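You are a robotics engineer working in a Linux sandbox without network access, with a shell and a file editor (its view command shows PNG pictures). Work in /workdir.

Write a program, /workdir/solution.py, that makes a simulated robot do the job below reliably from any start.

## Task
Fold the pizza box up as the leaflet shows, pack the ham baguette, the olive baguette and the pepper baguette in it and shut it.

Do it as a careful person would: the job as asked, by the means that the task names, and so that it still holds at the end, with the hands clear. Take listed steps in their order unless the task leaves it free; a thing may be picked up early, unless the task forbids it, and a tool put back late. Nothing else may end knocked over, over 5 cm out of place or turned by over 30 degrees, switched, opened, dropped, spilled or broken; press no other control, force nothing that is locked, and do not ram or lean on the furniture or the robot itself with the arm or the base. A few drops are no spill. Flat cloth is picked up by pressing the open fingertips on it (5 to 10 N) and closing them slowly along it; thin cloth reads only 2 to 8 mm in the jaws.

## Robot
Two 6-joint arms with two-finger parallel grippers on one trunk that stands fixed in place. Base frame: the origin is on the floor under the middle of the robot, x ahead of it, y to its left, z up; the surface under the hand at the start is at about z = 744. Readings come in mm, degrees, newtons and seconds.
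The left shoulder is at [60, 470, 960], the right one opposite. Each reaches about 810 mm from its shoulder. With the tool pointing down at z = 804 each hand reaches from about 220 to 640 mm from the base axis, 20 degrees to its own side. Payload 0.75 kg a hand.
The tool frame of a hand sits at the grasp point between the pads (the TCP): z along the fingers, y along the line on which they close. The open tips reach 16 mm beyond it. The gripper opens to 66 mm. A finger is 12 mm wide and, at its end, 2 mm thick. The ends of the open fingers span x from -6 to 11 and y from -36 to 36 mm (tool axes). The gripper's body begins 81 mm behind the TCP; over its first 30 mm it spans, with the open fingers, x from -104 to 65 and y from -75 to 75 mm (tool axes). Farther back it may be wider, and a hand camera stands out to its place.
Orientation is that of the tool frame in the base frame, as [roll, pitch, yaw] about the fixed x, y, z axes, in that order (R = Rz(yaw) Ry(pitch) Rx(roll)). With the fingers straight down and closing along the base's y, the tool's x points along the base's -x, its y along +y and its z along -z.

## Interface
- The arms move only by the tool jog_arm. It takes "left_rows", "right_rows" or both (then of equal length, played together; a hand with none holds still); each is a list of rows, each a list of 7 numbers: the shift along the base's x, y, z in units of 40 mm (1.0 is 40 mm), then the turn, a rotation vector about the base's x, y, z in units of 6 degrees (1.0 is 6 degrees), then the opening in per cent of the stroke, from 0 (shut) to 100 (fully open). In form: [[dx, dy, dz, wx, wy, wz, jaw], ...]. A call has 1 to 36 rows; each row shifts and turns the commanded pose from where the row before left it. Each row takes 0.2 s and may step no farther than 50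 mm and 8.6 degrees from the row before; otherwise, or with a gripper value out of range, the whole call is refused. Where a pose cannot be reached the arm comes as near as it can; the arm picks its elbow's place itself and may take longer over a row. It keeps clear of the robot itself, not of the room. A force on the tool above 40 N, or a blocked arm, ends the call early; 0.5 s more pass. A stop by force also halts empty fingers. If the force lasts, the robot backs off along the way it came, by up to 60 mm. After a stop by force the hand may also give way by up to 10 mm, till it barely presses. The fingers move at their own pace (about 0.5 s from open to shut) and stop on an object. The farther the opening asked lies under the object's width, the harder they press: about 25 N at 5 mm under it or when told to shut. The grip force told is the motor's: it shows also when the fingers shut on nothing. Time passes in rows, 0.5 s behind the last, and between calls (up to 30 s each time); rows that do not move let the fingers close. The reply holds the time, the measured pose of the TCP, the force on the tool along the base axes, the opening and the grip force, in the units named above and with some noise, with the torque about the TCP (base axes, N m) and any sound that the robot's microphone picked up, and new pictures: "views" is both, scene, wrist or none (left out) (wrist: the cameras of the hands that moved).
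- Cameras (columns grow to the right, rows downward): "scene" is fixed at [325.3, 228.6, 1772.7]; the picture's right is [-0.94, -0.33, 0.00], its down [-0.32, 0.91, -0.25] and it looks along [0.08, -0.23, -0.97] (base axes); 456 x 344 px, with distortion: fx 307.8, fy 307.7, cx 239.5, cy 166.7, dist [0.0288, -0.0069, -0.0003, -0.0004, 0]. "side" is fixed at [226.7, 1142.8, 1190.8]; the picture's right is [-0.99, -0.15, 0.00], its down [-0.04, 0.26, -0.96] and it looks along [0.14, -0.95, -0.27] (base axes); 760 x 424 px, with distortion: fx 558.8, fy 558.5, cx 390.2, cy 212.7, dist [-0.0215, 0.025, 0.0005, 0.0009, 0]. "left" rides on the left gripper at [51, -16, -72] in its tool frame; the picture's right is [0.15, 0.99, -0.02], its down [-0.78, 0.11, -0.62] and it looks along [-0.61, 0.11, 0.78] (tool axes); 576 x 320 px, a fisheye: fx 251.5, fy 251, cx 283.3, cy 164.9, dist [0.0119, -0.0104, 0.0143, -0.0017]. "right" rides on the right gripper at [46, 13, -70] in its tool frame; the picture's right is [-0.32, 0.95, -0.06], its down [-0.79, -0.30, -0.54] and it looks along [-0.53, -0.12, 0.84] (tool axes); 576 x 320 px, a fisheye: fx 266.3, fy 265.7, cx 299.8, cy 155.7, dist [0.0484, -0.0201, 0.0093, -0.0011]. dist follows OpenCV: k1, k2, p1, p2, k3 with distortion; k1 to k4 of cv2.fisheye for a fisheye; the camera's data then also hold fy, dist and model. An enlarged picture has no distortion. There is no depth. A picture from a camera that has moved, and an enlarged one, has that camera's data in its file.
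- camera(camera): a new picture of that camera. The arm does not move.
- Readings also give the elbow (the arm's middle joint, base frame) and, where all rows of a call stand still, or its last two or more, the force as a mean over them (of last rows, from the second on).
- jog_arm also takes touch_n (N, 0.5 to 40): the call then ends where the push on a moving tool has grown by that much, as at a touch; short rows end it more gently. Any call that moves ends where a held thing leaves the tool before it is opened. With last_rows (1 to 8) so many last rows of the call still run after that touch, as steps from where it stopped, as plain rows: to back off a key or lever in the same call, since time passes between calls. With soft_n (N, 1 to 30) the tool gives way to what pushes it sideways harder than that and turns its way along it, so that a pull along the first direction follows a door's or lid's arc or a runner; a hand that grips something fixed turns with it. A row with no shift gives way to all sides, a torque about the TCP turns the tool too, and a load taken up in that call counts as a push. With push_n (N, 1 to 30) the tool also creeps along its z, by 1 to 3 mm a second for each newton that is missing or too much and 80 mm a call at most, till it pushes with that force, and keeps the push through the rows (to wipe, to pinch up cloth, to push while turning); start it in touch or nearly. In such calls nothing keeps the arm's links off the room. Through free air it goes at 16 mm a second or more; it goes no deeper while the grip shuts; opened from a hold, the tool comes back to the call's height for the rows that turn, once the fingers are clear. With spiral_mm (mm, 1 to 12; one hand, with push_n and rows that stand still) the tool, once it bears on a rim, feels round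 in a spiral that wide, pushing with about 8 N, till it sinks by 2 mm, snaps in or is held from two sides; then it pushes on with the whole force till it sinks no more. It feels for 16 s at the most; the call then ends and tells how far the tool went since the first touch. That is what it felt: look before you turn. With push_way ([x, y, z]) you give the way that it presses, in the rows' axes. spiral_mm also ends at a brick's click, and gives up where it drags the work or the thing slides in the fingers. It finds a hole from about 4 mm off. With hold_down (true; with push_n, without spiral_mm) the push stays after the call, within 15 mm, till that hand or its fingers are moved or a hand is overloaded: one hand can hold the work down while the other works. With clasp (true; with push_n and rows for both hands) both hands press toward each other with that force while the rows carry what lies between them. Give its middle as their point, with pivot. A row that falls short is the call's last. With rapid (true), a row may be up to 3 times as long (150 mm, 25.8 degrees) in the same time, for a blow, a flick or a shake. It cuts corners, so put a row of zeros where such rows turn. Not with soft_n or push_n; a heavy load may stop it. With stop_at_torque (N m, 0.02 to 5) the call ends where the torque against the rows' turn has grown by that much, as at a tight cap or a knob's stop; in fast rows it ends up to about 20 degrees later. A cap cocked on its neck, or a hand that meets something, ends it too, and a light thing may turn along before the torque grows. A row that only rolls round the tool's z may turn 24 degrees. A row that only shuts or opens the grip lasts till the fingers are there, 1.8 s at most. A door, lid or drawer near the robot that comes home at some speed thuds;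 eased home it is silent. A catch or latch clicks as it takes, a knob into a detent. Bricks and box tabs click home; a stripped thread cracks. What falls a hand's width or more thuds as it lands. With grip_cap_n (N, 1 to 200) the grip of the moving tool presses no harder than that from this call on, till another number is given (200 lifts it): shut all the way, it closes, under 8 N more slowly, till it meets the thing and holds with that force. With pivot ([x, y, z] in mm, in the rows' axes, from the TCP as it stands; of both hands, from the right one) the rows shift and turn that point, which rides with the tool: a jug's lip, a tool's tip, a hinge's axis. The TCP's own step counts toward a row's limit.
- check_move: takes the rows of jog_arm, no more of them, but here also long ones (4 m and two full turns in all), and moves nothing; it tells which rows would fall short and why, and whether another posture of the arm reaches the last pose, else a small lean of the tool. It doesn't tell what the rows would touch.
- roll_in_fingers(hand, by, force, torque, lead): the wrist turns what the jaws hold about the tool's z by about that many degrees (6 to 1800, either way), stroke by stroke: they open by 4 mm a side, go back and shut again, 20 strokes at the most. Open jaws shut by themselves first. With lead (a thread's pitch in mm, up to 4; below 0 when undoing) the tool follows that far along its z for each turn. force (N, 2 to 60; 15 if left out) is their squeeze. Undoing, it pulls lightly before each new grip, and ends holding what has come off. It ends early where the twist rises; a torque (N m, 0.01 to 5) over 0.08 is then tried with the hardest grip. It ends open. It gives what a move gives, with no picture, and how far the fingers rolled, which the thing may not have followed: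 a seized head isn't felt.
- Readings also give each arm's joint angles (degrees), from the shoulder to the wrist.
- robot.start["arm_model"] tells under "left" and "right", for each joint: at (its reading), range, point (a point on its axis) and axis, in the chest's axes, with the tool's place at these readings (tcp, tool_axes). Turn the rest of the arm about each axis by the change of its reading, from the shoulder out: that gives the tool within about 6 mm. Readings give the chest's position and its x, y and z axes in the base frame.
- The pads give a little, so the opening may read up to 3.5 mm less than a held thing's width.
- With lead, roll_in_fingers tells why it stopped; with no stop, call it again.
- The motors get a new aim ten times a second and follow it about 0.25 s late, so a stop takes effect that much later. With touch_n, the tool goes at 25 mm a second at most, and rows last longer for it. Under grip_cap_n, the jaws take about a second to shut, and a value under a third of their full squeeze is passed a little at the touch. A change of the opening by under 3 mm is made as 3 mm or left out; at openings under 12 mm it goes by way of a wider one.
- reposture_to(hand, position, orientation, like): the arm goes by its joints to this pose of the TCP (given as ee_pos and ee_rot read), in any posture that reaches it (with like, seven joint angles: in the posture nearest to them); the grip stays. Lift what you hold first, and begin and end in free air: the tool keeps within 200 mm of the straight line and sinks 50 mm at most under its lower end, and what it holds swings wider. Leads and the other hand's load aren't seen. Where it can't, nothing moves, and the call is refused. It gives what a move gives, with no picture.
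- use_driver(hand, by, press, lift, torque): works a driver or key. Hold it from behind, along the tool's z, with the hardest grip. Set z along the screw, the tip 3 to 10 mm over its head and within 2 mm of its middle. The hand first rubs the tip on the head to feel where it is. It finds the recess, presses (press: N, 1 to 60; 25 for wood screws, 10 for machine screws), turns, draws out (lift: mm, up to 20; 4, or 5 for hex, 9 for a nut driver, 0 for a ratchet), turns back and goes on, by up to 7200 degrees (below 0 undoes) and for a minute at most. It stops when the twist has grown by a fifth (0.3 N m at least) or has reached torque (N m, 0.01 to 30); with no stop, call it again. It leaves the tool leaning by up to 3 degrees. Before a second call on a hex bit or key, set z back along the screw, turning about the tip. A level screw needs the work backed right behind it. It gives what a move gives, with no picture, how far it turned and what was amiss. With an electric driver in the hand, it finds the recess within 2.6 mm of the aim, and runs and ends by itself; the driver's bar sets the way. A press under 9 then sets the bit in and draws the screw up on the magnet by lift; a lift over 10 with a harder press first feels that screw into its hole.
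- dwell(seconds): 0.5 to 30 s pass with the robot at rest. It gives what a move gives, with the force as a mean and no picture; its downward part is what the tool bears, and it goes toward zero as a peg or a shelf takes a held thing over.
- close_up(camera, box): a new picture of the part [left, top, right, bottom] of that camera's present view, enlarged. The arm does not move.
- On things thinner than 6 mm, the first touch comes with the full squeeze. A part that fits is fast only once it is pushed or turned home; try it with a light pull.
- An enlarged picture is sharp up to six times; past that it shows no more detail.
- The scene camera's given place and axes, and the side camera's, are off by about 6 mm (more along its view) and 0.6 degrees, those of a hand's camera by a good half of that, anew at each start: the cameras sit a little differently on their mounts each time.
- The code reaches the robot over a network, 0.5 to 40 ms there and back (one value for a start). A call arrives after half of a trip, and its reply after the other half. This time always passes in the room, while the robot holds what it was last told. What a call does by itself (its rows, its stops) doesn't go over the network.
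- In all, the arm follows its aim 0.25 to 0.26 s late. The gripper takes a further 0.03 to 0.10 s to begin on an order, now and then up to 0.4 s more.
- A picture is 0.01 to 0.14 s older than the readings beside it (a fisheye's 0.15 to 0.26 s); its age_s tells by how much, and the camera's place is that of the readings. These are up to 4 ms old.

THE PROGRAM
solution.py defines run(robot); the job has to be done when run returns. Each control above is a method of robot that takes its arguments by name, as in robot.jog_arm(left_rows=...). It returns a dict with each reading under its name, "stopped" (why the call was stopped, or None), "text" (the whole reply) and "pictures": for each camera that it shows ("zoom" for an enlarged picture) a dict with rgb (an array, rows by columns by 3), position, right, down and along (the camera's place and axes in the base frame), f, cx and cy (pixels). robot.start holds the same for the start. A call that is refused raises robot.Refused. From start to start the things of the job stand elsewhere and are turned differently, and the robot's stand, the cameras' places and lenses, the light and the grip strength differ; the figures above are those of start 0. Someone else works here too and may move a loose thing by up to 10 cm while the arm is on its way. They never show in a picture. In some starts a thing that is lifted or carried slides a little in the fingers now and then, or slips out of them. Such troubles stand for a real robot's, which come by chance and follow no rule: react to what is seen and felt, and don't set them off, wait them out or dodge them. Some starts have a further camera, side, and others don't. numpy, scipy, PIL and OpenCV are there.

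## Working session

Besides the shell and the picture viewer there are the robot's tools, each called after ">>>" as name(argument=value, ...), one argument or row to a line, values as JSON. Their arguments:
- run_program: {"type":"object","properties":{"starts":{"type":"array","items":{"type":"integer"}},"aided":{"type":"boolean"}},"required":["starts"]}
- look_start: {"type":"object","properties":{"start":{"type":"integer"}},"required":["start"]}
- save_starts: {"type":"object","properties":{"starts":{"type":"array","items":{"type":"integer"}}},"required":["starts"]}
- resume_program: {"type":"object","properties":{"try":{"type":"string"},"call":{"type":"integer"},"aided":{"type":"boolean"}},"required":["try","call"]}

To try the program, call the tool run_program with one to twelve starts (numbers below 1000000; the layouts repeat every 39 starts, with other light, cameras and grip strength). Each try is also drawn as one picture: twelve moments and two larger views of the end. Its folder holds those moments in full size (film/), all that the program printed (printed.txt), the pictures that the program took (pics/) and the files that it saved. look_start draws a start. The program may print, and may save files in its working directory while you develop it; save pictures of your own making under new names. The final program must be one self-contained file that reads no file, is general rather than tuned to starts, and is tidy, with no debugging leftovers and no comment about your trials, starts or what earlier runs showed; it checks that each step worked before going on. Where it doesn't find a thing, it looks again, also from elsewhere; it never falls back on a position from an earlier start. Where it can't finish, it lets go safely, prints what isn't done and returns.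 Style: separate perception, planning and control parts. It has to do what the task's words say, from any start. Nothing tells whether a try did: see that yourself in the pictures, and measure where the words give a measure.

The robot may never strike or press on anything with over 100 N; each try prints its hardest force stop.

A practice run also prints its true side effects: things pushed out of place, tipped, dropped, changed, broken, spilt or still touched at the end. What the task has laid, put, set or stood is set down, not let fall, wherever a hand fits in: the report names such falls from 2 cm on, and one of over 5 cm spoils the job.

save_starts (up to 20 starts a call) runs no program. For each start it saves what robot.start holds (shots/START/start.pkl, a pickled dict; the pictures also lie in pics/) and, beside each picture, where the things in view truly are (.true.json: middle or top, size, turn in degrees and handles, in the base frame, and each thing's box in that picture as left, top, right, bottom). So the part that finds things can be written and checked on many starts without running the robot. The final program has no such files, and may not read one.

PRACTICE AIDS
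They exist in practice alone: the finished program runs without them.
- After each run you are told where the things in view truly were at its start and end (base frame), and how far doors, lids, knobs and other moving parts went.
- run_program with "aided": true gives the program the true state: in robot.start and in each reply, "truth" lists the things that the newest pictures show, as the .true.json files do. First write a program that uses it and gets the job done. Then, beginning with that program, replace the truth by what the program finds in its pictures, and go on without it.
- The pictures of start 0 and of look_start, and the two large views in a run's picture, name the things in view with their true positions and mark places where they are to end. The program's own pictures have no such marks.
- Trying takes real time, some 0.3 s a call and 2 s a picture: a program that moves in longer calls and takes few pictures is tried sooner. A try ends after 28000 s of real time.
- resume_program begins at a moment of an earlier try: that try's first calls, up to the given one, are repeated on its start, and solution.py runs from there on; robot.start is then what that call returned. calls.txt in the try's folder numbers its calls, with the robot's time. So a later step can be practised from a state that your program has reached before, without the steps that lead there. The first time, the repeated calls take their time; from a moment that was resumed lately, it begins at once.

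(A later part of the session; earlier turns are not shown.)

```bash
cd /workdir && cat src/e_plan.py src/f_ctl.py
```

```text
# ======================================================================================
# Planning: the choice of hands, strokes, the box's place, and routes through the air
# ======================================================================================


def penalty(margin, comfortable):
    """Nothing for a comfortable margin, rising to 3 as it shrinks, and endless where there is none."""
    return np.where(margin >= 0, 3 * np.clip(1 - margin / comfortable, 0, 1) ** 2, np.inf)


def posture_cost(q):
    """Cost of joint paths (..., keys, 6) that come near the joints' limits or the wrist's dead point."""
    margins = np.minimum(q - JOINT_LOW, JOINT_HIGH - q).min(-2)
    jump = np.abs(np.diff(q, axis=-2)).max((-1, -2), initial=0)
    return penalty(margins, vec(5, 7, 5, 20, 14, 10)).sum(-1) + penalty(60 - jump, 35)


def spared_points(touches):
    return np.concatenate([np.full(len(points), 97.0 * (name in touches)) for name, points in SURFACES.items()])


@dataclass
class Room:
    """What stands round the box, and the outline of the table as far as it is known."""
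    blocks: list
    table: Block

    def clearance(self, points):
        return np.minimum.reduce([block.distance(points) for block in self.blocks])

    def inset(self, points):
        return -self.table.distance(points)


@dataclass
class Plan:
    cost: float = np.inf
    box: Box = None
    hands: tuple = ()
    strokes: tuple = ()


class Planner:
    """Picks among the variants of a stroke, for the box where it stands or where it could be slid to."""

    def __init__(self, chains, room, box, places=None):
        self.chains, self.room, self.box = chains, room, box
        self.places = places or [box]
        self.rots = np.array([place.rot for place in self.places])
        self.origins = np.array([place.origin for place in self.places])
        self.surfaces = {}

    def surface(self, folds):
        tag = tuple(folds.items())
        if tag not in self.surfaces:
            self.surfaces[tag] = self.box.at_origin().folded(folds).surface()
        return self.surfaces[tag]

    def heading(self, hand):
        x, y, _ = self.box.local(self.chains[hand].shoulder)
        return atan2(-y, -x)

    def everywhere(self, points, which=slice(None)):
        return self.origins[which, None] + points @ self.rots[which].transpose(0, 2, 1)

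    def cost(self, hand, stroke, surfaces=None):
        """Cost of a stroke for one hand, at each place."""
        tips, rots, gaps = stroke.poses()
        cost = posture_cost(self.chains[hand].solve(self.everywhere(tips), self.rots[:, None] @ rots))
        good = np.isfinite(cost)
        if not good.any():
            return cost
        points = hand_points(tips, rots, gaps)
        if surfaces is None:
            surfaces = np.array([self.surface(key.folds) for key in stroke.keys])
        card = hand_distance(surfaces, tips, rots, gaps, spared_points(stroke.touches))
        card = np.where(surfaces[..., 2] > CARD, card, np.inf).min()
        cost += stroke.cost + penalty(card - 3, 10) + penalty(points[:, 8:, 2].min() - 4, 6)
        if np.isfinite(cost).any():
            cost[good] += 2 * penalty(self.room.clearance(self.everywhere(points.reshape(-1, 3), good)).min(1) + 2, 20)
            on_table = points[[key.mark == "touch" for key in stroke.keys], :4].reshape(-1, 3)
            cost[good] += penalty(self.room.inset(self.everywhere(on_table, good)).min(1, initial=99) - 2, 10)
        return cost

    def place_cost(self, states):
        """Cost of sliding the box to each place, and of its raised panels coming near other things there."""
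        shift = np.linalg.norm(self.origins - self.box.origin, axis=1)
        swing = np.abs([place.yaw - self.box.yaw for place in self.places])
        raised = self.everywhere(states[states[:, 2] > 3 * CARD][::5])
        return (shift + swing > 1) + shift / 150 + swing / 50 + penalty(self.room.clearance(raised).min(1) + 2, 12)

    def with_holder(self, strokes, make_holds):
        """The best stroke for one hand together with a hold for the other."""
        states = np.unique(np.concatenate([self.surface(key.folds) for key in strokes[0].keys]).round(), axis=0)
        place_cost, best = self.place_cost(states), Plan()
        every_state = np.array([self.surface(key.folds) for key in strokes[0].keys[::2]])
        for worker, holder in (HANDS, HANDS[::-1]):
            works = sorted(((self.cost(worker, s) + place_cost, s) for s in strokes), key=lambda w: w[0].min())
            if works[0][0].min() >= best.cost:
                continue
            holds = [(self.cost(holder, h, every_state), h) for h in make_holds(self.box.at_origin(), self.heading(holder))]
            holds = [(cost, h) for cost, h in holds if np.isfinite(cost).any()]
            if not holds:
                continue
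            hold_costs = np.array([cost for cost, _ in holds])
            held = Stroke([h.keys[0] for _, h in holds], ()).poses()
            for cost, stroke in works[:40]:
                if cost.min() >= best.cost:
                    break
                twist = np.cross(stroke.load[0] - held[0], stroke.load[1])[:, 2]
                pair = penalty(hands_apart(stroke.poses(), held) - 6, 22) + (twist / 650) ** 2
                total = cost + hold_costs + pair[:, None]
                h, p = np.unravel_index(total.argmin(), total.shape)
                if total[h, p] < best.cost:
                    best = Plan(total[h, p], self.places[p], (worker, holder), (stroke, holds[h][1]))
        return best

    def in_turn(self, parts, hands):
        """The best stroke of each part, for hands that work clear of each other."""
        states = np.concatenate([self.surface(key.folds) for strokes in parts for key in strokes[0].keys])
        costs = [np.array([self.cost(hand, s) for s in strokes]) for hand, strokes in zip(hands, parts)]
        total = self.place_cost(states) + sum(cost.min(0) for cost in costs)
        p = total.argmin()
        return Plan(total[p], self.places[p], hands, [strokes[cost[:, p].argmin()] for strokes, cost in zip(parts, costs)])

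    def for_sliding(self):
        """The hand and the hold, on a wall if one stands, that suit all the places."""
        options = []
        for hand in HANDS:
            for hold in wall_grips(self.box.at_origin()) or hold_strokes(self.box, self.heading(hand)):
                key = hold.keys[0]
                q = self.chains[hand].solve(self.everywhere(key.tip[None])[:, 0], self.rots @ key.rot)
                cost = self.cost(hand, hold).max() + posture_cost(q) + 4 * key.rot[2, 2] + np.linalg.norm(key.tip) / 200
                options.append((cost, hand, hold))
        cost, hand, hold = min(options, key=lambda option: option[0])
        if not np.isfinite(cost):
            raise Trouble("no hand can slide the box")
        return hand, hold


def hands_apart(moving, standing):
    """For each standing pose of one hand, its least distance from the other hand in all its moving poses."""
    one = hand_distance(hand_points(*standing).reshape(-1, 3), *moving).min(0).reshape(len(standing[0]), -1)
    return np.minimum(one.min(1), hand_distance(hand_points(*moving).reshape(-1, 3), *standing).min(1))


def places_within_sliding(box, room, fineness):
    """Places that the box can be slid to without leaving the table or meeting other things."""
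    shape = box.at_origin().surface()[::2]
    least = [min(8 / fineness, block.distance(box.origin + shape @ box.rot.T).min()) for block in room.blocks]
    shifts = grid(np.arange(-144, 145, 12 / fineness), np.arange(-96, 241, 24 / fineness), [0])
    shifts = shifts[room.inset(box.origin + shifts) > min(45, room.inset(box.origin) - 1)]
    places = []
    for swing in np.arange(-63, 64, 9 / fineness) if box.standing() else [0]:
        free = np.full(len(shifts), abs(box.yaw + swing) < max(45, abs(box.yaw) + 1))
        for part in (1, 0.66, 0.33):
            points = box.origin + part * shifts[free, None] + shape @ rz(box.yaw + part * swing).T
            free[free] = np.all([b.distance(points).min(1) >= d - 0.1 for b, d in zip(room.blocks, least)], axis=0)
        places += [Box(box.origin + shift, box.yaw + swing, box.folds) for shift in shifts[free]]
    return places[::len(places) // 2500 + 1]


def in_base_frame(keys, box):
    return [replace(key, tip=box.at(*key.tip), rot=box.rot @ key.rot, push=box.rot @ key.push) for key in keys]


class Route:
    """An arm's way through the air, row by row, by straight lines in its joints."""

    def __init__(self, chain, corners, gaps):
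        self.joints = [corners[0]]
        for a, b in zip(corners, corners[1:]):
            rates = np.array([chain.jacobian(a + t * (b - a)) @ (b - a) for t in (0, 0.5, 1)]).reshape(3, 2, 3)
            rows = int(max((np.linalg.norm(rates, axis=2) / (42, 7.6)).max(), np.abs(b - a).max() / 11)) + 1
            self.joints += list(np.linspace(a, b, rows + 1)[1:])
        frames = [chain.frames(q) for q in self.joints]
        self.gaps = np.linspace(*gaps, len(frames))
        self.rots = np.array([frame[3] for frame in frames])
        self.tips = np.array([frame[2] for frame in frames]) + TIP * self.rots[:, :, 2]
        self.forearm = np.array([np.linspace(frame[0][2], frame[0][3], 8) for frame in frames])
        self.points = hand_points(self.tips, self.rots, self.gaps)

    def distance(self, points, rows=slice(None)):
        """Least distance of points (the same for all rows, or a set for each) from hand and forearm."""
        hand = hand_distance(points, self.tips[rows], self.rots[rows], self.gaps[rows]).min(1)
        forearm = np.linalg.norm(points[..., None, ::2, :] - self.forearm[rows, :, None], axis=-1).min((1, 2)) - 35
        return np.minimum(hand, forearm)


def crowding(clearances, wanted):
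    """Cost of a way that comes nearer to something than `wanted`, and nearer than its own ends do."""
    rows = np.arange(len(clearances))
    allowed = np.minimum(wanted, np.minimum(clearances[0] + 2 * rows, clearances[-1] + 2 * rows[::-1]))
    return 2 * (allowed - clearances).max() + 200 * np.any(clearances < np.minimum(allowed, 4) - 1)


def parked(hand, outwards=-12):
    return vec(outwards if hand == "left" else -outwards, -8, 105, 0, 70, 0)


def viewpoints(chain, room, box, targets, distances):
    """Joint angles at which a hand, well clear of everything, has one of the targets beyond its fingertips."""
    rots = np.array([lean(heading, tilt) @ rz(twist) @ DOWN
                     for heading, tilt, twist in product(range(0, 360, 45), (12, 36), range(0, 360, 30))])
    sights = rots @ vec(-0.5, 0, 0.87)
    rots, sights = rots[sights[:, 2] < -0.7], sights[sights[:, 2] < -0.7]
    tips = np.concatenate([target - distance * sights for target, distance in product(targets, distances)])
    rots = np.resize(rots, (len(tips), 3, 3))
    q = chain.solve(tips, rots)
    q, tips, rots = (v[posture_cost(q[:, None]) < 0.5] for v in (q, tips, rots))
    gaps = np.full(len(q), STROKE)
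    return q[np.minimum(room.clearance(hand_points(tips, rots, gaps)).min(1),
                        hand_distance(box.surface()[::2], tips, rots, gaps).min(1)) > 45]


def most_varied(postures, first, count):
    """Postures that differ most from each other, in an order that keeps the way short."""
    chosen, tour = [first], [first]
    for _ in range(min(count, len(postures))):
        chosen.append(postures[np.linalg.norm((postures[:, None] - chosen) * (2, 2, 2, 1, 1, 0.3), axis=2).min(1).argmax()])
    while len(chosen) > 1:
        tour.append(chosen.pop(1 + np.abs(chosen[1:] - tour[-1]).max(1).argmin()))
    return tour[1:]


def plan_routes(chains, room, box, starts, goals):
    """Rows of (joints, gap) that take the hands from their starts to their goals, each a (joints, gap)."""
    card, options = box.surface(), []
    card = card[card[:, 2] > box.origin[2] + CARD] if max(box.folds.values()) > 10 else card[::8]
    for hand in HANDS:
        (a, from_gap), (b, to_gap) = starts[hand], goals.get(hand, starts[hand])
        rise, back = vec(0, -1, 0, 0, 0, 0), vec(0, -1, 1, 0, 0, 0)
        detours = [[]] + [[a + up * rise + near * back, b + up * rise + near * back]
                          for up, near in ((5, 0), (12, 0), (24, 0), (40, 0), (10, 15), (20, 30))]
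        detours += [[a + up * rise, parked(hand), b + up * rise] for up in (10, 30)]
        routes = [Route(chains[hand], [a, *detour, b], (from_gap, to_gap))
                  for detour in (detours if hand in goals else [[]])]
        costs = [crowding(np.minimum.reduce([r.distance(card), room.clearance(r.points).min(1),
                                             r.points[..., 2].min(1) - box.origin[2]]), 25) for r in routes]
        options.append(sorted(zip(costs, routes), key=lambda option: option[0] + len(option[1].joints)))
    best = np.inf, None
    for (cost_a, a), (cost_b, b) in product(*options):
        for waits in ((0, 0), (0, len(a.joints) // 2), (len(b.joints) // 2, 0), (0, len(a.joints)), (len(b.joints), 0)):
            length = max(waits[0] + len(a.joints), waits[1] + len(b.joints))
            if cost_a + cost_b + length >= best[0]:
                continue
            i, j = (np.clip(np.arange(length) - wait, 0, len(r.joints) - 1) for wait, r in zip(waits, (a, b)))
            apart = np.minimum(a.distance(b.points[j], i), b.distance(a.points[i], j))
            cost = cost_a + cost_b + length + crowding(apart, 30)
            if cost < best[0]:
                best = cost, {hand: [(r.joints[k], r.gaps[k]) for k in rows[1:]]
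                              for hand, r, rows in zip(HANDS, (a, b), (i, j)) if hand in goals}
    return best
# ======================================================================================
# Control
# ======================================================================================


class Trouble(Exception):
    """A step cannot be carried out."""


class Servo:
    """Makes up for the soft joints: their give under load, and their friction.

    It learns the offset between the robot's commanded pose and the one tracked here (6 numbers)
    and how much the friction of the shoulder and the elbow differs from the usual (2 numbers).
    """

    GIVE = vec(0.25, 0.2, 0.12, 0.4, 0.2, 2.0)
    FRICTION = vec(0.17, 0.48, 0.4, 0.2, 0.25, 0.2)
    LOAD_FRICTION = vec(0, 0.09, 0, 0, 0, 0)
    SCATTER = vec(0.16, 0.22, 0.3, 0.33, 0.26, 0.4)

    def __init__(self, chain):
        self.chain = chain
        self.mean = np.zeros(8)
        self.cov = np.diag(vec(2.5, 2.5, 6, 1.2, 1.2, 0.6, 0.08, 0.08) ** 2)

    def band(self, q):
        extra = vec(0, *self.mean[6:], 0, 0, 0)
        return self.FRICTION + self.LOAD_FRICTION * np.abs(self.chain.gravity(q)) + extra

    def command(self, q, sense, push):
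        """The pose to command so that joints moving in `sense` rest at `q` and press with `push`."""
        torque = self.chain.gravity(q) - np.degrees(self.chain.jacobian(q)[:3].T @ push) / 1000
        tcp, rot = self.chain.pose(q - self.GIVE * torque + self.band(q) * sense)
        return tcp - self.mean[:3], rot @ turn(-self.mean[3:6])

    def learn(self, wanted, reached, sense, travel):
        """Update from the end of a move through free air."""
        use = travel > self.band(reached) + 0.3
        if not use.any() or abs(reached[4]) < 12 or reached[2] < 25:
            return
        inverse = np.linalg.inv(self.chain.jacobian(reached))
        inverse[:, 3:] = inverse[:, 3:] @ self.chain.pose(reached)[1]
        h = np.c_[inverse, -np.diag(sense)[:, 1:3]][use]
        gain = self.cov @ h.T @ np.linalg.inv(h @ self.cov @ h.T + np.diag(self.SCATTER[use] ** 2))
        self.mean = self.mean + gain @ (reached - wanted)[use]
        self.cov = self.cov - gain @ h @ self.cov + np.diag(vec(0.1, 0.1, 0.15, 0.02, 0.02, 0.02, 0, 0) ** 2)


class Arm:
    """One arm. Poses are true ones, of the point midway between the fingertips."""

    def __init__(self, name, start):
        self.name = name
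        model = start["arm_model"][name]
        self.chain = Chain(vec(*start["chest position"]) + vec(*model["point"][1]))
        self.signs = np.where([1, 0, 0, 1, 0, 1], np.sign(model["axis"][0][2]), 1)
        self.servo = Servo(self.chain)
        self.zero_error = np.zeros(6)
        self.read(start)
        self.gap = self.width
        self.restart()

    def read(self, reply):
        rot = Rotation.from_euler("xyz", reply[self.name + "_ee_rot"], degrees=True).as_matrix()
        self.read_pose = vec(*reply[self.name + "_ee_pos"]), rot
        coarse = vec(*reply[self.name + "_joint angles"])[[0, 1, 3, 4, 5, 6]] * self.signs
        fine = self.chain.joints(*self.read_pose)
        self.q_read = fine if np.abs(fine - coarse).max() < 3 else coarse
        self.width = reply[self.name + "_grip_width"]
        self.force = vec(*reply[self.name + "_contact_force"])

    def restart(self):
        """Take up the commanded pose afresh from where the arm rests."""
        self.sense, self.travel, self.push = np.zeros(6), np.zeros(6), np.zeros(3)
        self.q_aim = self.q_read.copy()
        self.sent = self.servo.command(self.q_read, self.sense, self.push)
        self.servo.cov = self.servo.cov + np.diag(vec(2, 2, 3.5, 0.5, 0.5, 0.4, 0, 0) ** 2)

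    @property
    def q(self):
        return self.q_read + self.zero_error

    @property
    def pose(self):
        return self.chain.tip_pose(self.q)

    @property
    def aim(self):
        return Key(*self.chain.tip_pose(self.q_aim + self.zero_error), self.gap, push=self.push)

    def line(self, keys):
        """Rows of (joints, gap, push) on straight lines through keys."""
        last, q, path = self.aim, self.q_aim + self.zero_error, []
        for key in keys:
            swing = turn_of(key.rot @ last.rot.T)
            n = int(max(np.linalg.norm(key.tip - last.tip) / key.step, np.linalg.norm(swing) / min(key.step, 6.5),
                        abs(key.gap - last.gap) / (3 * key.step)) + 0.8) or 1
            for t in np.arange(1, n + 1) / n:
                before, q = q, self.chain.solve(last.tip + t * (key.tip - last.tip), turn(t * swing) @ last.rot)
                jump = np.abs(q - before).max()
                if not jump < 50:
                    raise Trouble(f"the {self.name} hand cannot reach {np.round(key.tip)}")
                path += [(part, last.gap + t * (key.gap - last.gap), last.push + t * (key.push - last.push))
                         for part in np.linspace(before, q, int(jump / 12) + 2)[1:]]
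            last = key
        return path

    def rows_to(self, q, gap, push):
        """The rows that take the joints to `q`, with sag and friction made up for."""
        q = q - self.zero_error
        change = q - self.q_aim
        sense = np.where(np.abs(change) > 0.01, np.sign(change), self.sense)
        self.travel = np.where(sense == self.sense, self.travel, 0) + np.abs(change)
        tcp, rot = self.servo.command(q, sense, push)
        shift, swing = tcp - self.sent[0], turn_of(rot @ self.sent[1].T)
        self.sense, self.q_aim, self.sent, self.gap, self.push = sense, q, (tcp, rot), gap, push
        n = int(max(np.linalg.norm(shift) / 49, np.linalg.norm(swing) / 8.5)) + 1
        return [[*(shift / 40 / n).tolist(), *(swing / 6 / n).tolist(), self.jaw]] * n

    @property
    def jaw(self):
        return float(np.clip(100 * self.gap / STROKE, 0, 100))


class Rig:
    """The robot's two arms."""

    def __init__(self, robot):
        self.robot = robot
        self.arms = {name: Arm(name, robot.start) for name in HANDS}
        self.chains = {name: arm.chain for name, arm in self.arms.items()}
        self.clicks = 0

    def call(self, control, **arguments):
        reply = getattr(self.robot, control)(**arguments)
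        if "left_ee_pos" in reply:
            for arm in self.arms.values():
                arm.read(reply)
        self.clicks += sum(line.count("click") for line in reply["text"].splitlines() if line.startswith("heard"))
        return reply

    def play(self, paths, free=False, carrying=False, **options):
        """Run paths ({arm: [(joints, gap, push), ...]}) together."""
        length = max(len(path) for path in paths.values())
        done = stops = 0
        while done < length:
            rows, steps = {arm: [] for arm in paths}, []
            while done < length and len(steps) <= 32:
                for arm, path in paths.items():
                    rows[arm] += arm.rows_to(*path[min(done, len(path) - 1)])
                steps += [done] * (max(len(r) for r in rows.values()) - len(steps))
                for arm in paths:
                    rows[arm] += [[0.0] * 6 + [arm.jaw]] * (len(steps) - len(rows[arm]))
                done += 1
            reply = self.call("jog_arm", **{arm.name + "_rows": r for arm, r in rows.items()}, **options)
            stopped = reply["stopped"]
            if stopped:
                for arm in paths:
                    arm.restart()
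                stops += 1
                if carrying or stops > 12 or "held thing" not in stopped:
                    raise Trouble(stopped)
                done = steps[max(int(re.search(r"row (\d+)|$", stopped)[1] or 0) - 1, 0)]
            elif "out of reach" in reply["text"]:
                raise Trouble("a pose is out of reach")
        for arm in paths:
            if free:
                arm.servo.learn(arm.q_aim, arm.q_read, arm.sense, arm.travel)
            arm.travel = np.zeros(6)

    def follow(self, arm, keys, holder=None, **options):
        """Go through keys; a holder braces against the level part of their push."""
        paths = {arm: arm.line(keys)}
        if holder:
            q, down = holder.q_aim + holder.zero_error, holder.push[2]
            paths[holder] = [(q, holder.gap, vec(*-push[:2], down)) for _, _, push in paths[arm]]
        self.play(paths, **options)

    def reach(self, arm, most=24.0):
        """Bear harder in the way of the present push till the hand has got to its aim."""
        q, key = arm.q_aim + arm.zero_error, arm.aim
        way, force = unit(key.push), np.linalg.norm(key.push)
        while force <= most and way @ (key.tip - arm.pose[0]) > 0.7:
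            arm.q_aim = arm.q_read.copy()
            self.play({arm: [(q, key.gap, way * (force - 2))]})
            force += min(0.8 + 0.6 * way @ (key.tip - arm.pose[0]), 4)

    def swing(self, outwards):
        """Swing both arms aside, high above the table."""
        routes = {arm: Route(arm.chain, [arm.q, parked(hand, outwards)], (STROKE, STROKE))
                  for hand, arm in self.arms.items()}
        self.play({arm: [(q, STROKE, np.zeros(3)) for q in route.joints] for arm, route in routes.items()}, free=True)

    def travel(self, room, box, goals):
        """Take hands through the air to their goals: a key, or joint angles."""
        starts = {hand: (arm.q_aim + arm.zero_error, arm.gap) for hand, arm in self.arms.items()}
        goals = {hand: (self.chains[hand].solve(goal.tip, goal.rot), goal.gap) if isinstance(goal, Key)
                 else (goal, STROKE) for hand, goal in goals.items()}
        if not all(np.isfinite(q).all() for q, _ in goals.values()):
            raise Trouble("a hand cannot reach where it is needed")
        cost, routes = plan_routes(self.chains, room, box, starts, goals)
        if cost > 200:
            raise Trouble("there is no free way for the hands")
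        self.play({self.arms[hand]: [(q, gap, np.zeros(3)) for q, gap in rows] for hand, rows in routes.items()},
                  free=True)

    def press(self, arm, key, newtons):
        """Set the hand down at a key, then bear straight down from where it rests."""
        self.follow(arm, [lifted(key, 8), replace(key, push=-6 * UP, step=4)])
        arm.q_aim, arm.sense = arm.q_read.copy(), vec(0, 1, 0, 0, 0, 0)
        self.play({arm: [(arm.q, arm.gap, -newtons * UP)]})
```

```bash
cd /workdir && cat src/g_job.py dev/dbg.py dev/e19.py; cat mk dry dryall show py; cat dev/dry.py
```

```text
# ======================================================================================
# The job
# ======================================================================================

HOLD = 22.0
TRIES = 1


class Job:
    def __init__(self, robot):
        self.rig = Rig(robot)
        self.eyes = Eyes(self.rig)
        self.room = self.loaves = None
        self.on_table = []

    @property
    def box(self):
        return self.eyes.tracker.box

    def survey(self):
        """Find the blank and the other things, and learn the arms' errors from the blank."""
        eyes = self.eyes
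        first = [eyes.view(hand, self.rig.robot.start["pictures"][hand]) for hand in HANDS]
        for outwards in (15, 30, 0):
            self.rig.swing(outwards)
            scene = eyes.take("scene")
            if eyes.find_box(scene) and eyes.update([scene]):
                for view in (scene, *first):
                    if eyes.update([view]):
                        eyes.learn_colours(view)
                if self.find_room():
                    break
        else:
            raise Trouble("the blank, the leaflet and the three baguettes are not all in sight")
        for hand, arm in self.rig.arms.items():
            postures = viewpoints(arm.chain, self.room, self.box, [self.box.at(0, y) for y in (-230, -80, 70)], (90, 170))
            for q in most_varied(postures, arm.q, 5):
                self.rig.travel(self.room, self.box, {h: q if h == hand else parked(h) for h in HANDS})
                eyes.learn_colours(self.look([hand])[-1])

    def find_room(self):
        found = self.eyes.find_room()
        if found:
            leaflet, (tray, size), self.loaves = found
            tray[2] = self.box.origin[2]
            self.on_table += [self.box.surface(), posed(rectangle(size), tray), posed(rectangle(LEAFLET)[[0, 2]], leaflet)]
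            self.room = Room([PLATFORM, upright_block(leaflet[:3], leaflet[3], LEAFLET, slanted=True),
                              upright_block(tray[:3], tray[3], size)], hull_block(np.concatenate(self.on_table)))
        return bool(found)

    def look(self, hands=HANDS):
        self.rig.call("dwell", seconds=0.5)
        views = [self.eyes.close_up(self.box.surface()), *map(self.eyes.take, hands)]
        if not self.eyes.update(views):
            raise Trouble("lost")
        return views

    def let_go(self):
        pressing = [arm for arm in self.rig.arms.values() if arm.push.any()]
        if pressing:
            self.rig.play({arm: arm.line([lifted(arm.aim, 0), *(lifted(arm.aim, height, step=15, gap=max(arm.gap, 36))
                                                               for height in (0, 0, 0, 45))]) for arm in pressing})

    def slide(self, goal):
        """Slide the box over the table, by a wall or, while it is flat, under two fingertips."""
        stages = [Box(self.box.origin + t * (goal.origin - self.box.origin),
                      self.box.yaw + t * (goal.yaw - self.box.yaw), self.box.folds) for t in np.linspace(0, 1, 4)]
        hand, hold = Planner(self.rig.chains, self.room, self.box, stages).for_sliding()
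        arm, keys = self.rig.arms[hand], [in_base_frame(hold.keys, stage)[0] for stage in stages]
        self.let_go()
        self.rig.travel(self.room, self.box, {h: lifted(keys[0], 45) if h == hand else parked(h) for h in HANDS})
        if self.box.standing():
            self.rig.follow(arm, [keys[0], *(replace(key, gap=0.0, step=10) for key in keys), keys[-1],
                                  lifted(keys[-1], 45)])
        else:
            self.rig.press(arm, keys[0], 16)
            pull = arm.push + 7 * unit(keys[-1].tip - keys[0].tip)
            self.rig.follow(arm, [lifted(key, arm.aim.tip[2] - key.tip[2], push=pull, step=6) for key in keys])
            self.let_go()
        self.eyes.tracker.assume(Tracker.PLACE, (*goal.origin[:2], goal.yaw), (10, 10, 4))
        self.look()

    def plan(self, choose):
        """The plan that `choose` makes with a planner; the box is first slid elsewhere if that helps much."""
        def best(fineness):
            places = fineness and places_within_sliding(self.box, self.room, fineness)
            return choose(Planner(self.rig.chains, self.room, self.box, places))

        for good_enough in (3.2, 5, 8, 12, np.inf):
            here = best(0)
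            if here.cost <= good_enough:
                break
            elsewhere = best(1)
            if elsewhere.cost > 6:
                elsewhere = min(elsewhere, best(3), key=lambda plan: plan.cost)
            if not elsewhere.cost < here.cost - 0.5:
                break
            self.slide(elsewhere.box)
        if not np.isfinite(here.cost):
            raise Trouble("the hands find no room for the next step")
        return here

    def perform(self, plan):
        worker, holder = (self.rig.arms[hand] for hand in plan.hands)
        keys, (hold,) = (in_base_frame(stroke.keys, self.box) for stroke in plan.strokes)
        self.let_go()
        self.rig.travel(self.room, self.box, {holder.name: lifted(hold, 45), worker.name: keys[0]})
        self.look()
        keys, (hold,) = (in_base_frame(stroke.keys, self.box) for stroke in plan.strokes)
        if hold.mark == "grip":
            grip = replace(hold, gap=0.0)
            self.rig.follow(holder, [hold, grip, grip, grip, replace(grip, push=-12 * UP)])
        else:
            self.rig.press(holder, hold, HOLD)
        self.run_keys(worker, keys, holder)
        self.let_go()
        self.eyes.tracker.loosen(Tracker.PLACE, (3, 3, 1.5))

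    def shut(self, plan):
        """The hands take turns: each goes on till it holds the box or the lid for the other."""
        left, right = self.rig.arms.values()
        stop, swing, tuck = (in_base_frame(stroke.keys, self.box) for stroke in plan.strokes)

        def go_on(arm, keys):
            count = [*(key.mark for key in keys), "over"].index("over") + 1
            self.run_keys(arm, keys[:count], left if arm is right else right)
            for name, angle in keys[:count][-1].folds.items():
                self.eyes.tracker.assume_fold(name, angle, 4)
            del keys[:count]

        self.let_go()
        self.rig.travel(self.room, self.box, {"left": stop.pop(0), "right": swing.pop(0)})
        for arm, keys in ((left, stop), (right, swing), (left, stop)):
            go_on(arm, keys)
        self.rig.travel(self.room, self.box, {"left": tuck.pop(0)})
        for arm, keys in ((left, tuck), (right, swing), (left, tuck), (right, swing)):
            go_on(arm, keys)

    def run_keys(self, worker, keys, holder):
        group, shift = [], np.zeros(3)
        for key in keys:
            group.append(replace(key, tip=key.tip + shift))
            if key.mark or key is keys[-1]:
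                self.rig.follow(worker, group, holder)
                group = []
                self.note(key, worker)
            if key.mark == "touch":
                way = unit(key.push * vec(1, 1, np.hypot(*key.push[:2]) < 1))
                shift += way * (way @ (worker.pose[0] - key.tip - shift))
            if key.mark == "crease":
                self.rig.reach(worker)
            if key.mark in ("crease", "set"):
                self.rig.call("dwell", seconds=5)
            if key.mark == "tabs":
                self.seat_tabs(worker, holder)

    def seat_tabs(self, worker, holder):
        """Squeeze the double wall shut, then hold it lightly so that the tabs can drop into their slots."""
        grip = worker.aim
        for push in ((0, 0, 5), (0, 6, 5), (0, 12, 5), (0, 12, -8), (0, 18, 5)):
            if worker.width > 10:
                self.rig.follow(worker, [replace(grip, push=self.box.rot @ push)] * 4, holder)
                self.note(grip, worker)
        for squeeze, tilt in ((10, 0), (9, 4), (7, 4), (7, 0), (6, 6)):
            if self.rig.clicks < 2:
                key = replace(grip, rot=turn(tilt * self.box.rot[:, 0]) @ grip.rot, push=-8 * UP)
                self.rig.follow(worker, [key] * 10, holder, grip_cap_n=squeeze)
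                self.note(grip, worker)
        self.rig.follow(worker, [replace(grip, gap=16.0)], holder, grip_cap_n=200)

    def fold(self, make_strokes, panels, enough, make_holds=hold_strokes):
        """Fold each of the panels till it rests at `enough` or more."""
        for _ in range(len(panels) + TRIES):
            left = [panel for panel in panels if self.box.folds[panel] < enough]
            if not left:
                return
            self.perform(self.plan(lambda planner: min(
                (planner.with_holder(make_strokes(self.box.at_origin(), panel), make_holds) for panel in left),
                key=lambda plan: plan.cost)))
            self.look()
        if any(self.box.folds[panel] < enough for panel in panels):
            raise Trouble(f"the {left[0]} panel does not stay folded")
import pickle
np.set_printoptions(precision=1,suppress=True,linewidth=170)
LOG=[];EXTRA={};OUT=open('out.txt','w')
def say(*a): print(*a,file=OUT,flush=True)
_call=Rig.call
def _logged(self,control,**kw):
    r=_call(self,control,**kw); self.last=r
    for t in r.get('truth',[]):
        EXTRA[t['name']]=t
        if t['name'][10:] in NAMES: TF[NAMES[t['name'][10:]]]=t['now']
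    LOG.append(dict({k:v for k,v in r.items() if k!='pictures'},job=jobstate(),name=control,kw=kw,TF=dict(TF),extra=dict(EXTRA),st={h:dict(q=a.q,q_read=a.q_read,q_aim=a.q_aim,sense=a.sense,travel=a.travel,sent=a.sent,gap=a.gap,mean=a.servo.mean.copy(),cov=a.servo.cov.copy(),zero=a.zero_error,push=a.push.copy(),pose=a.pose,aim=(a.aim.tip,a.aim.rot)) for h,a in self.arms.items()}))
    ex=[l for l in r['text'].split('\n') if l and not l.startswith(('left_','right_','chest','time','truth')) and 'joints allow' not in l and l!='taken' and 'of its own' not in l or 'sound' in l or 'heard' in l]
    if ex: say('  #',len(LOG),ex)
    return r
Rig.call=_logged
def savelog(): LOG.append(dict(LOG[-1],job=jobstate(),st={h:dict(LOG[-1]['st'][h],zero=a.zero_error) for h,a in JOB[0].rig.arms.items()})); pickle.dump(LOG,open('log.pkl','wb'))
def _proj(p,X):
    d=np.asarray(X,float)-p['position']; return np.array([p['f']*(d@p['right'])/(d@p['along'])+p['cx'],p['f']*(d@p['down'])/(d@p['along'])+p['cy']]),d@p['along']
SHORT={'right side':'Rs','left side':'Ls','right front ear':'Rfe','left front ear':'Lfe','right back ear':'Rbe','left back ear':'Lbe','front wall':'fw','wall top':'wt','inner wall':'iw','back wall':'bw','lid':'lid','left lid wing':'Lw','right lid wing':'Rw','lid flap':'flap'}
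def tstate(r):
    t={x['name']:x for x in r.get('truth',[])}; b=t.get('pizza box',{})
    return (f"box {b['centre'][0]:.0f},{b['centre'][1]:.0f},{wrap(b['yaw']-180):.0f} "+(f"t{b['tilt']} " if b['tilt'] else '') if b else '')+' '.join(f"{s}={t['pizza box '+n]['now']:.3g}" for n,s in SHORT.items() if 'pizza box '+n in t and abs(t['pizza box '+n]['now'])>.5)
def keep(p,name):
    cv2.imwrite(f's_{len(LOG):03d}_{name}.png',p['rgb'][:,:,::-1]); pickle.dump({k:v for k,v in p.items() if k!='rgb'},open(f's_{len(LOG):03d}_{name}.pkl','wb'))
def snap(rig,name,at,size=250,cam='side',arm=None):
    if not hasattr(rig,'_c'): rig._c=dict(rig.robot.start['pictures'])
    if cam in HANDS: r=rig.call('camera',camera=cam); keep(r['pictures'][cam],name)
    else:
        if cam not in rig._c: rig._c[cam]=rig.call('camera',camera=cam)['pictures'][cam]
        p=rig._c[cam]; u,z=_proj(p,at); H,W=p['rgb'].shape[:2]; w=min(W/2,size/2*p['f']/z); h=w*H/W
        u=np.clip(u,[w,h],[W-w,H-h])
        r=rig.call('close_up',camera=cam,box=[int(u[0]-w),int(u[1]-h),int(u[0]+w),int(u[1]+h)]); keep(r['pictures']['zoom'],name)
    say(len(LOG),name,tstate(r),*([] if arm is None else ['| err',arm.pose[0]-arm.aim.tip,'F',arm.force,'w',arm.width]))
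NAMES={'right side':'near','left side':'far','right front ear':'near front ear','left front ear':'far front ear','right back ear':'near back ear','left back ear':'far back ear','front wall':'front','wall top':'rim','inner wall':'inner','back wall':'back','lid':'lid','left lid wing':'far wing','right lid wing':'near wing','lid flap':'flap'}
TF=dict.fromkeys(PANELS,0.)
def truebox(r):
    t={x['name']:x for x in r['truth']}; b=t['pizza box']; seen={m:t['pizza box '+n] for n,m in NAMES.items() if 'pizza box '+n in t}
    TF.update({m:v['now'] for m,v in seen.items()})
    z=(sum(b['foot_top_z'])+b['centre'][2])/3-1.6
    def ok(m):
        p=PANELS[m][0]; return p=='base' or p in seen and ok(p)
    f=lambda x:np.concatenate([x[:2]-b['centre'][:2],[wrap(x[2]-b['yaw']+180)]]+[(Box([*x[:2],z],x[2],TF).place(m,PANELS[m][1])-v['pivot'])[:2] for m,v in seen.items() if ok(m)])
    x=least_squares(f,[*b['centre'][:2],wrap(b['yaw']-180)]).x; return Box([*x[:2],z],x[2],TF)
def tbox(rig):
    b=truebox(rig.last); return b.origin,b.yaw
PREV={}
def delta(r):
    o=[]
    for w in tstate(r).replace('box ','box=').split():
        k,_,v=w.partition('=')
        if k=='box' or not v: ch=PREV.get(k)!=v
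        else: ch=abs(float(PREV.get(k,0))-float(v))>1.5; w=f'{k}={float(v):.0f}'
        if ch: PREV[k]=v; o.append(w)
    return ' '.join(o)
def tell(rig,name,arm):
    say(len(LOG),name,delta(rig.last),'|',' '.join(f'{v:.0f}' for v in (arm.pose[0]-arm.aim.tip)@JOB[0].box.rot),f'w{arm.width:.0f} g{rig.last.get(arm.name+"_gripper_force",0):.0f} p{np.linalg.norm(arm.push):.0f}')
def ang(rig,s):
    t={x['name']:x for x in rig.last.get('truth',[])}
    for n,k in SHORT.items():
        if k==s and 'pizza box '+n in t: return t['pizza box '+n]['now']
    return np.nan
RESUME=None
_init=Rig.__init__
def _resumed(self,robot):
    self.last=robot.start
    if RESUME is None: return _init(self,robot)
    robot.start.setdefault('arm_model',RESUME['arm_model']); _init(self,robot); LOG.extend([None]*RESUME['n']); TF.update(RESUME['TF']); EXTRA.update(RESUME['extra']); self._c=RESUME['cams']
    for h,a in self.arms.items():
        s=RESUME['st'][h]; a.q_aim,a.sense,a.sent,a.gap,a.servo.mean,a.servo.cov,a.zero_error=[s[k] for k in('q_aim','sense','sent','gap','mean','cov','zero')]; a.push=s.get('push',np.zeros(3))
Rig.__init__=_resumed

import time
def trueroom(t,box):
    z=box.origin[2]; bl=[PLATFORM]; pts=[box.surface(),box.surface()+vec(0,-120,0)]
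    for n in('leaflet','baking tray'):
        if n in t:
            c=vec(*t[n]['centre'][:2],z); sz=vec(*t[n]['size']); sz[2]=max(sz[2],28)
            bl.append(upright_block(c,t[n]['yaw'],sz,n=='leaflet')); pts.append([(c+rz(t[n]['yaw'])@(sz*vec(a,b,0))) for a in(-.5,.5) for b in(-.5,.5)])
    return Room(bl,hull_block(np.concatenate(pts)))
_wh=Planner.with_holder
def _wh2(self,strokes,*a,**k):
    t=time.process_time(); p=_wh(self,strokes,*a,**k)
    say(f' plan {strokes[0].touches[0]} P={len(self.places)} {time.process_time()-t:.1f}s',*([None] if p.box is None else [f'{p.cost:.1f}',p.box.origin[:2].round(),round(p.box.yaw),p.hands[0],f'sc{p.strokes[0].cost:.1f}',p.strokes[0].keys[1].tip[:2].round(),'hold',p.strokes[1].keys[0].tip[:2],p.strokes[1].keys[0].rot[:2,2]])); return p
Planner.with_holder=_wh2
SNAP=set()
def _note(self,key,arm):
    tell(self.rig,(key.mark or 'end')+f" t{self.rig.last.get('time',0):.0f}",arm)
    if key.mark in SNAP: snap(self.rig,key.mark,arm.pose[0],300)
Job.note=_note

JOB=[]
def jobstate():
    if not JOB: return None
    j=JOB[0]; e=j.eyes; t=e.tracker
    return pickle.dumps(dict(colours=e.colours,mounts=e.mounts,tr=t and (t.mean,t.cov),room=j.room and [vars(b) for b in (*j.room.blocks,j.room.table)],clicks=j.rig.clicks,rest={k:v for k,v in vars(j).items() if k not in('rig','eyes','room')}))
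def mkblock(d):
    b=Block.__new__(Block); vars(b).update(d); return b
_ji=Job.__init__
def _ji2(self,robot):
    if RESUME: robot.start['pictures']=RESUME['cams']
    _ji(self,robot); JOB.append(self); EXTRA.update({t['name']:t for t in robot.start.get('truth',[])})
    if RESUME:
        s=pickle.loads(RESUME['job']); e=self.eyes; e.colours,e.mounts=s['colours'],s['mounts']; e.tracker=Tracker(self.rig.chains,np.zeros(4)); e.tracker.mean,e.tracker.cov=s['tr']
        bl=[mkblock(d) for d in s['room']]; self.room=Room(bl[:-1],bl[-1]); vars(self).update(s['rest']); self.rig.clicks=s['clicks']
    else: pickle.dump(robot.start,open('start.pkl','wb'))
Job.__init__=_ji2
VIEWS=open('views.pkl','wb')
_view=Eyes.view
def _view2(self,camera,data):
    v=_view(self,camera,data); v.raw=dict(data,rgb=cv2.imencode('.png',data['rgb'])[1]); v.colours=self.colours[camera]; return v
Eyes.view=_view2
def record(eyes,views,**more):
    t=eyes.tracker
    pickle.dump(dict(n=len(LOG),mean=t.mean.copy(),cov=t.cov.copy(),TF=dict(TF),extra=dict(EXTRA),views=[(v.camera,v.raw,v.colours,v.mount,v.joints) for v in views],**more),VIEWS); VIEWS.flush()
_fit=Tracker.fit
def _fit2(self,views,*a,**k):
    r=_fit(self,views,*a,**k); self.told=' '.join(f'{v.camera[0]}{m.sum()}/{len(m)}' for v,m in zip(views,r[0])); return r
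Tracker.fit=_fit2
def versus(job):
    if 'pizza box' not in {t['name'] for t in job.rig.last.get('truth',[])}: return ''
    tb=truebox(job.rig.last); b=job.box
    return 'd '+' '.join(f'{v:.0f}' for v in (*(b.origin-tb.origin),b.yaw-tb.yaw))+' '+' '.join(f'{n}:{b.folds[n]:.0f}/{TF[n]:.0f}' for n in PANELS if abs(b.folds[n]-TF[n])>3)
_up=Eyes.update
def _up2(self,views):
    for n in PANEL_NAMES[1:]:
        if abs(self.tracker.box.folds[n]-TF[n])>2: self.tracker.assume_fold(n,TF[n],1.5)
    record(self,views); ok=_up(self,views); say(len(LOG),'see',ok,self.tracker.told,versus(JOB[0])); return ok
Eyes.update=_up2
Job.note=lambda self,key,arm: key.mark in('caught','crease','set','tabs') and _note(self,key,arm)
def run(robot):
    job=Job(robot)
    try:
        job.survey(); say([job.eyes.tracker.mean[Tracker.LASTING[h]] for h in HANDS],job.eyes.colours)
        say({n:(p[[0,1]]-EXTRA[n+' baguette']['centre'][:2]) for n,p in job.loaves.items() if n+' baguette' in EXTRA})
        job.fold(side_strokes,('near','far'),65)
        job.fold(ear_strokes,('near front ear','far front ear'),55)
        job.fold(front_strokes,('front',),30)
        job.fold(roll_strokes,('inner',),80,side_holds)
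        job.fold(ear_strokes,('near back ear','far back ear'),80)
        job.fold(back_strokes,('back',),25)
        job.fold(wing_strokes,('near wing','far wing'),45)
        job.fold(pinch_strokes,('near wing','far wing'),84)
        job.fold(flap_strokes,('flap',),40)
    except Trouble as e: say('TROUBLE',e)
    finally: savelog()
#!/bin/bash
cd /workdir; cat src/[a-y]_*.py dev/dbg.py > solution.py
[ -n "$RES" ] && python3 dev/res.py $RES >> solution.py
cat "$@" >> solution.py; python3 -m py_compile solution.py
./py dev/dry.py ${S:-12} 2>&1 | tail -${T:-8} | grep -v "^ *[~^]*$"
#!/bin/bash
# dry runs on many layouts, two at a time
cd /workdir; cp solution.py /tmp/sol_dry.py; mkdir -p /tmp/dry
echo ${@:-$(seq 0 38)} | tr ' ' '\n' | SOL=/tmp/sol_dry.py OMP_NUM_THREADS=1 OPENBLAS_NUM_THREADS=1 PYTHONPATH=/workdir:$PYTHONPATH xargs -P2 -I{} sh -c 'python3 dev/dry.py {} > /tmp/dry/{}.txt 2>&1'
for i in ${@:-$(seq 0 38)}; do echo "$i: $(grep '^ plan' /tmp/dry/$i.txt | grep -v 'P=1 ' | awk '{for(k=1;k<=NF;k++) if($k~/^P=/){printf "%s:%s ",$(k-1),$(k+2)}}')| $(grep -h 'TROUBLE\|Error\|Not done' /tmp/dry/$i.txt | tail -1) $(tail -1 /tmp/dry/$i.txt | cut -d' ' -f6-)"; done
#!/bin/bash
cat /workdir/runs/$1/out.txt | tr -s ' ' | sed 's/\.0\([], ]\)/\1/g; s/; the commanded pose is now the measured one//; s/ (the readings are from after the stop)//; s/-0 /0 /g; s/see True //'
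#!/bin/bash
rm -f /tmp/m.png
PYTHONPATH=/workdir:/workdir/dev:$PYTHONPATH exec python3 "$@"
# kinematic dry run of solution.py with perception stubbed: catches reach errors and typos
import sys,os,pickle,numpy as np,time
from dev.u import start,truth,boxpose
n=int(sys.argv[1]) if len(sys.argv)>1 else 12
os.makedirs(f'/tmp/dry/{n}',exist_ok=True); src=open(os.environ.get('SOL','/workdir/solution.py')).read(); os.chdir(f'/tmp/dry/{n}')
exec(compile(src,'/workdir/solution.py','exec'))
T=[0]; TR=truth(n%39)
for k,v in pickle.load(open('/workdir/dev/rooms.pkl','rb'))[n%39].items(): TR.setdefault(k,v)
EXTRA.update(TR); O,A=boxpose(TR); O=O-1.6*UP
class Fake:
    def __init__(s): s.start=start(n%39)
    def __getattr__(s,k):
        def f(**kw):
            T[0]+=kw.get('seconds',0)+(k=='jog_arm')*(.5+.2*len(kw.get('left_rows',kw.get('right_rows',[]))))
            return dict(text='',time=T[0],stopped=None,pictures=dict(PICS,zoom=PICS['scene']))
        return f
PICS=start(n%39)['pictures']
_play=Rig.play
def play(self,paths,**kw):
    kw.pop('free',None); _play(self,paths,**kw)
    for a in paths: a.q_read=a.q_aim.copy(); a.width=a.gap
Rig.play=play
MAX={}
_rk=Job.run_keys
def rk(self,w,keys,*a):
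    _rk(self,w,keys,*a)
    for k in keys:
        for p,v in k.folds.items(): MAX[p]=max(MAX.get(p,0),v)
    TF.update({p:90 if p in('front','rim','inner') and 'inner' in MAX else 35 if p=='back' else -1 if p=='lid' else .57*v for p,v in MAX.items()})
    if 'inner' in MAX: TF.update({p:89 for p in('far','near','far front ear','near front ear')})
Job.run_keys=rk; Job.note=lambda *a:None
def upd(self,views,*a,**k):
    for p in PANEL_NAMES[1:]: self.tracker.assume_fold(p,TF[p],1)
    return True
def fb(self,view):
    self.tracker=self.tracker or Tracker(self.rig.chains,[*O,np.degrees(A)]); return True
P4=lambda k,z:vec(*TR[k]['centre'][:2],O[2]+z,TR[k]['yaw'])
Eyes.update=upd; Eyes.find_box=fb; Eyes.learn_colours=lambda *a:None; Eyes.take=Eyes.close_up=lambda s,*a:s.rig.call('camera') and None
Eyes.find_room=lambda s:(P4('leaflet',0),(P4('baking tray',0),vec(*TR['baking tray']['size'][:2],28)),{k:P4(k+' baguette',16) for k in('ham','olive','pepper')})
def snap(*a,**k): pass
def savelog(): pass
def jobstate(): pass
if os.path.exists('/workdir/dev/dry_more.py'): exec(open('/workdir/dev/dry_more.py').read())
try: run(Fake())
finally: print(open('out.txt').read(),end='')
print('dry end',n,len(LOG),'calls',round(T[0]),'s; cpu',round(time.process_time()))
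```

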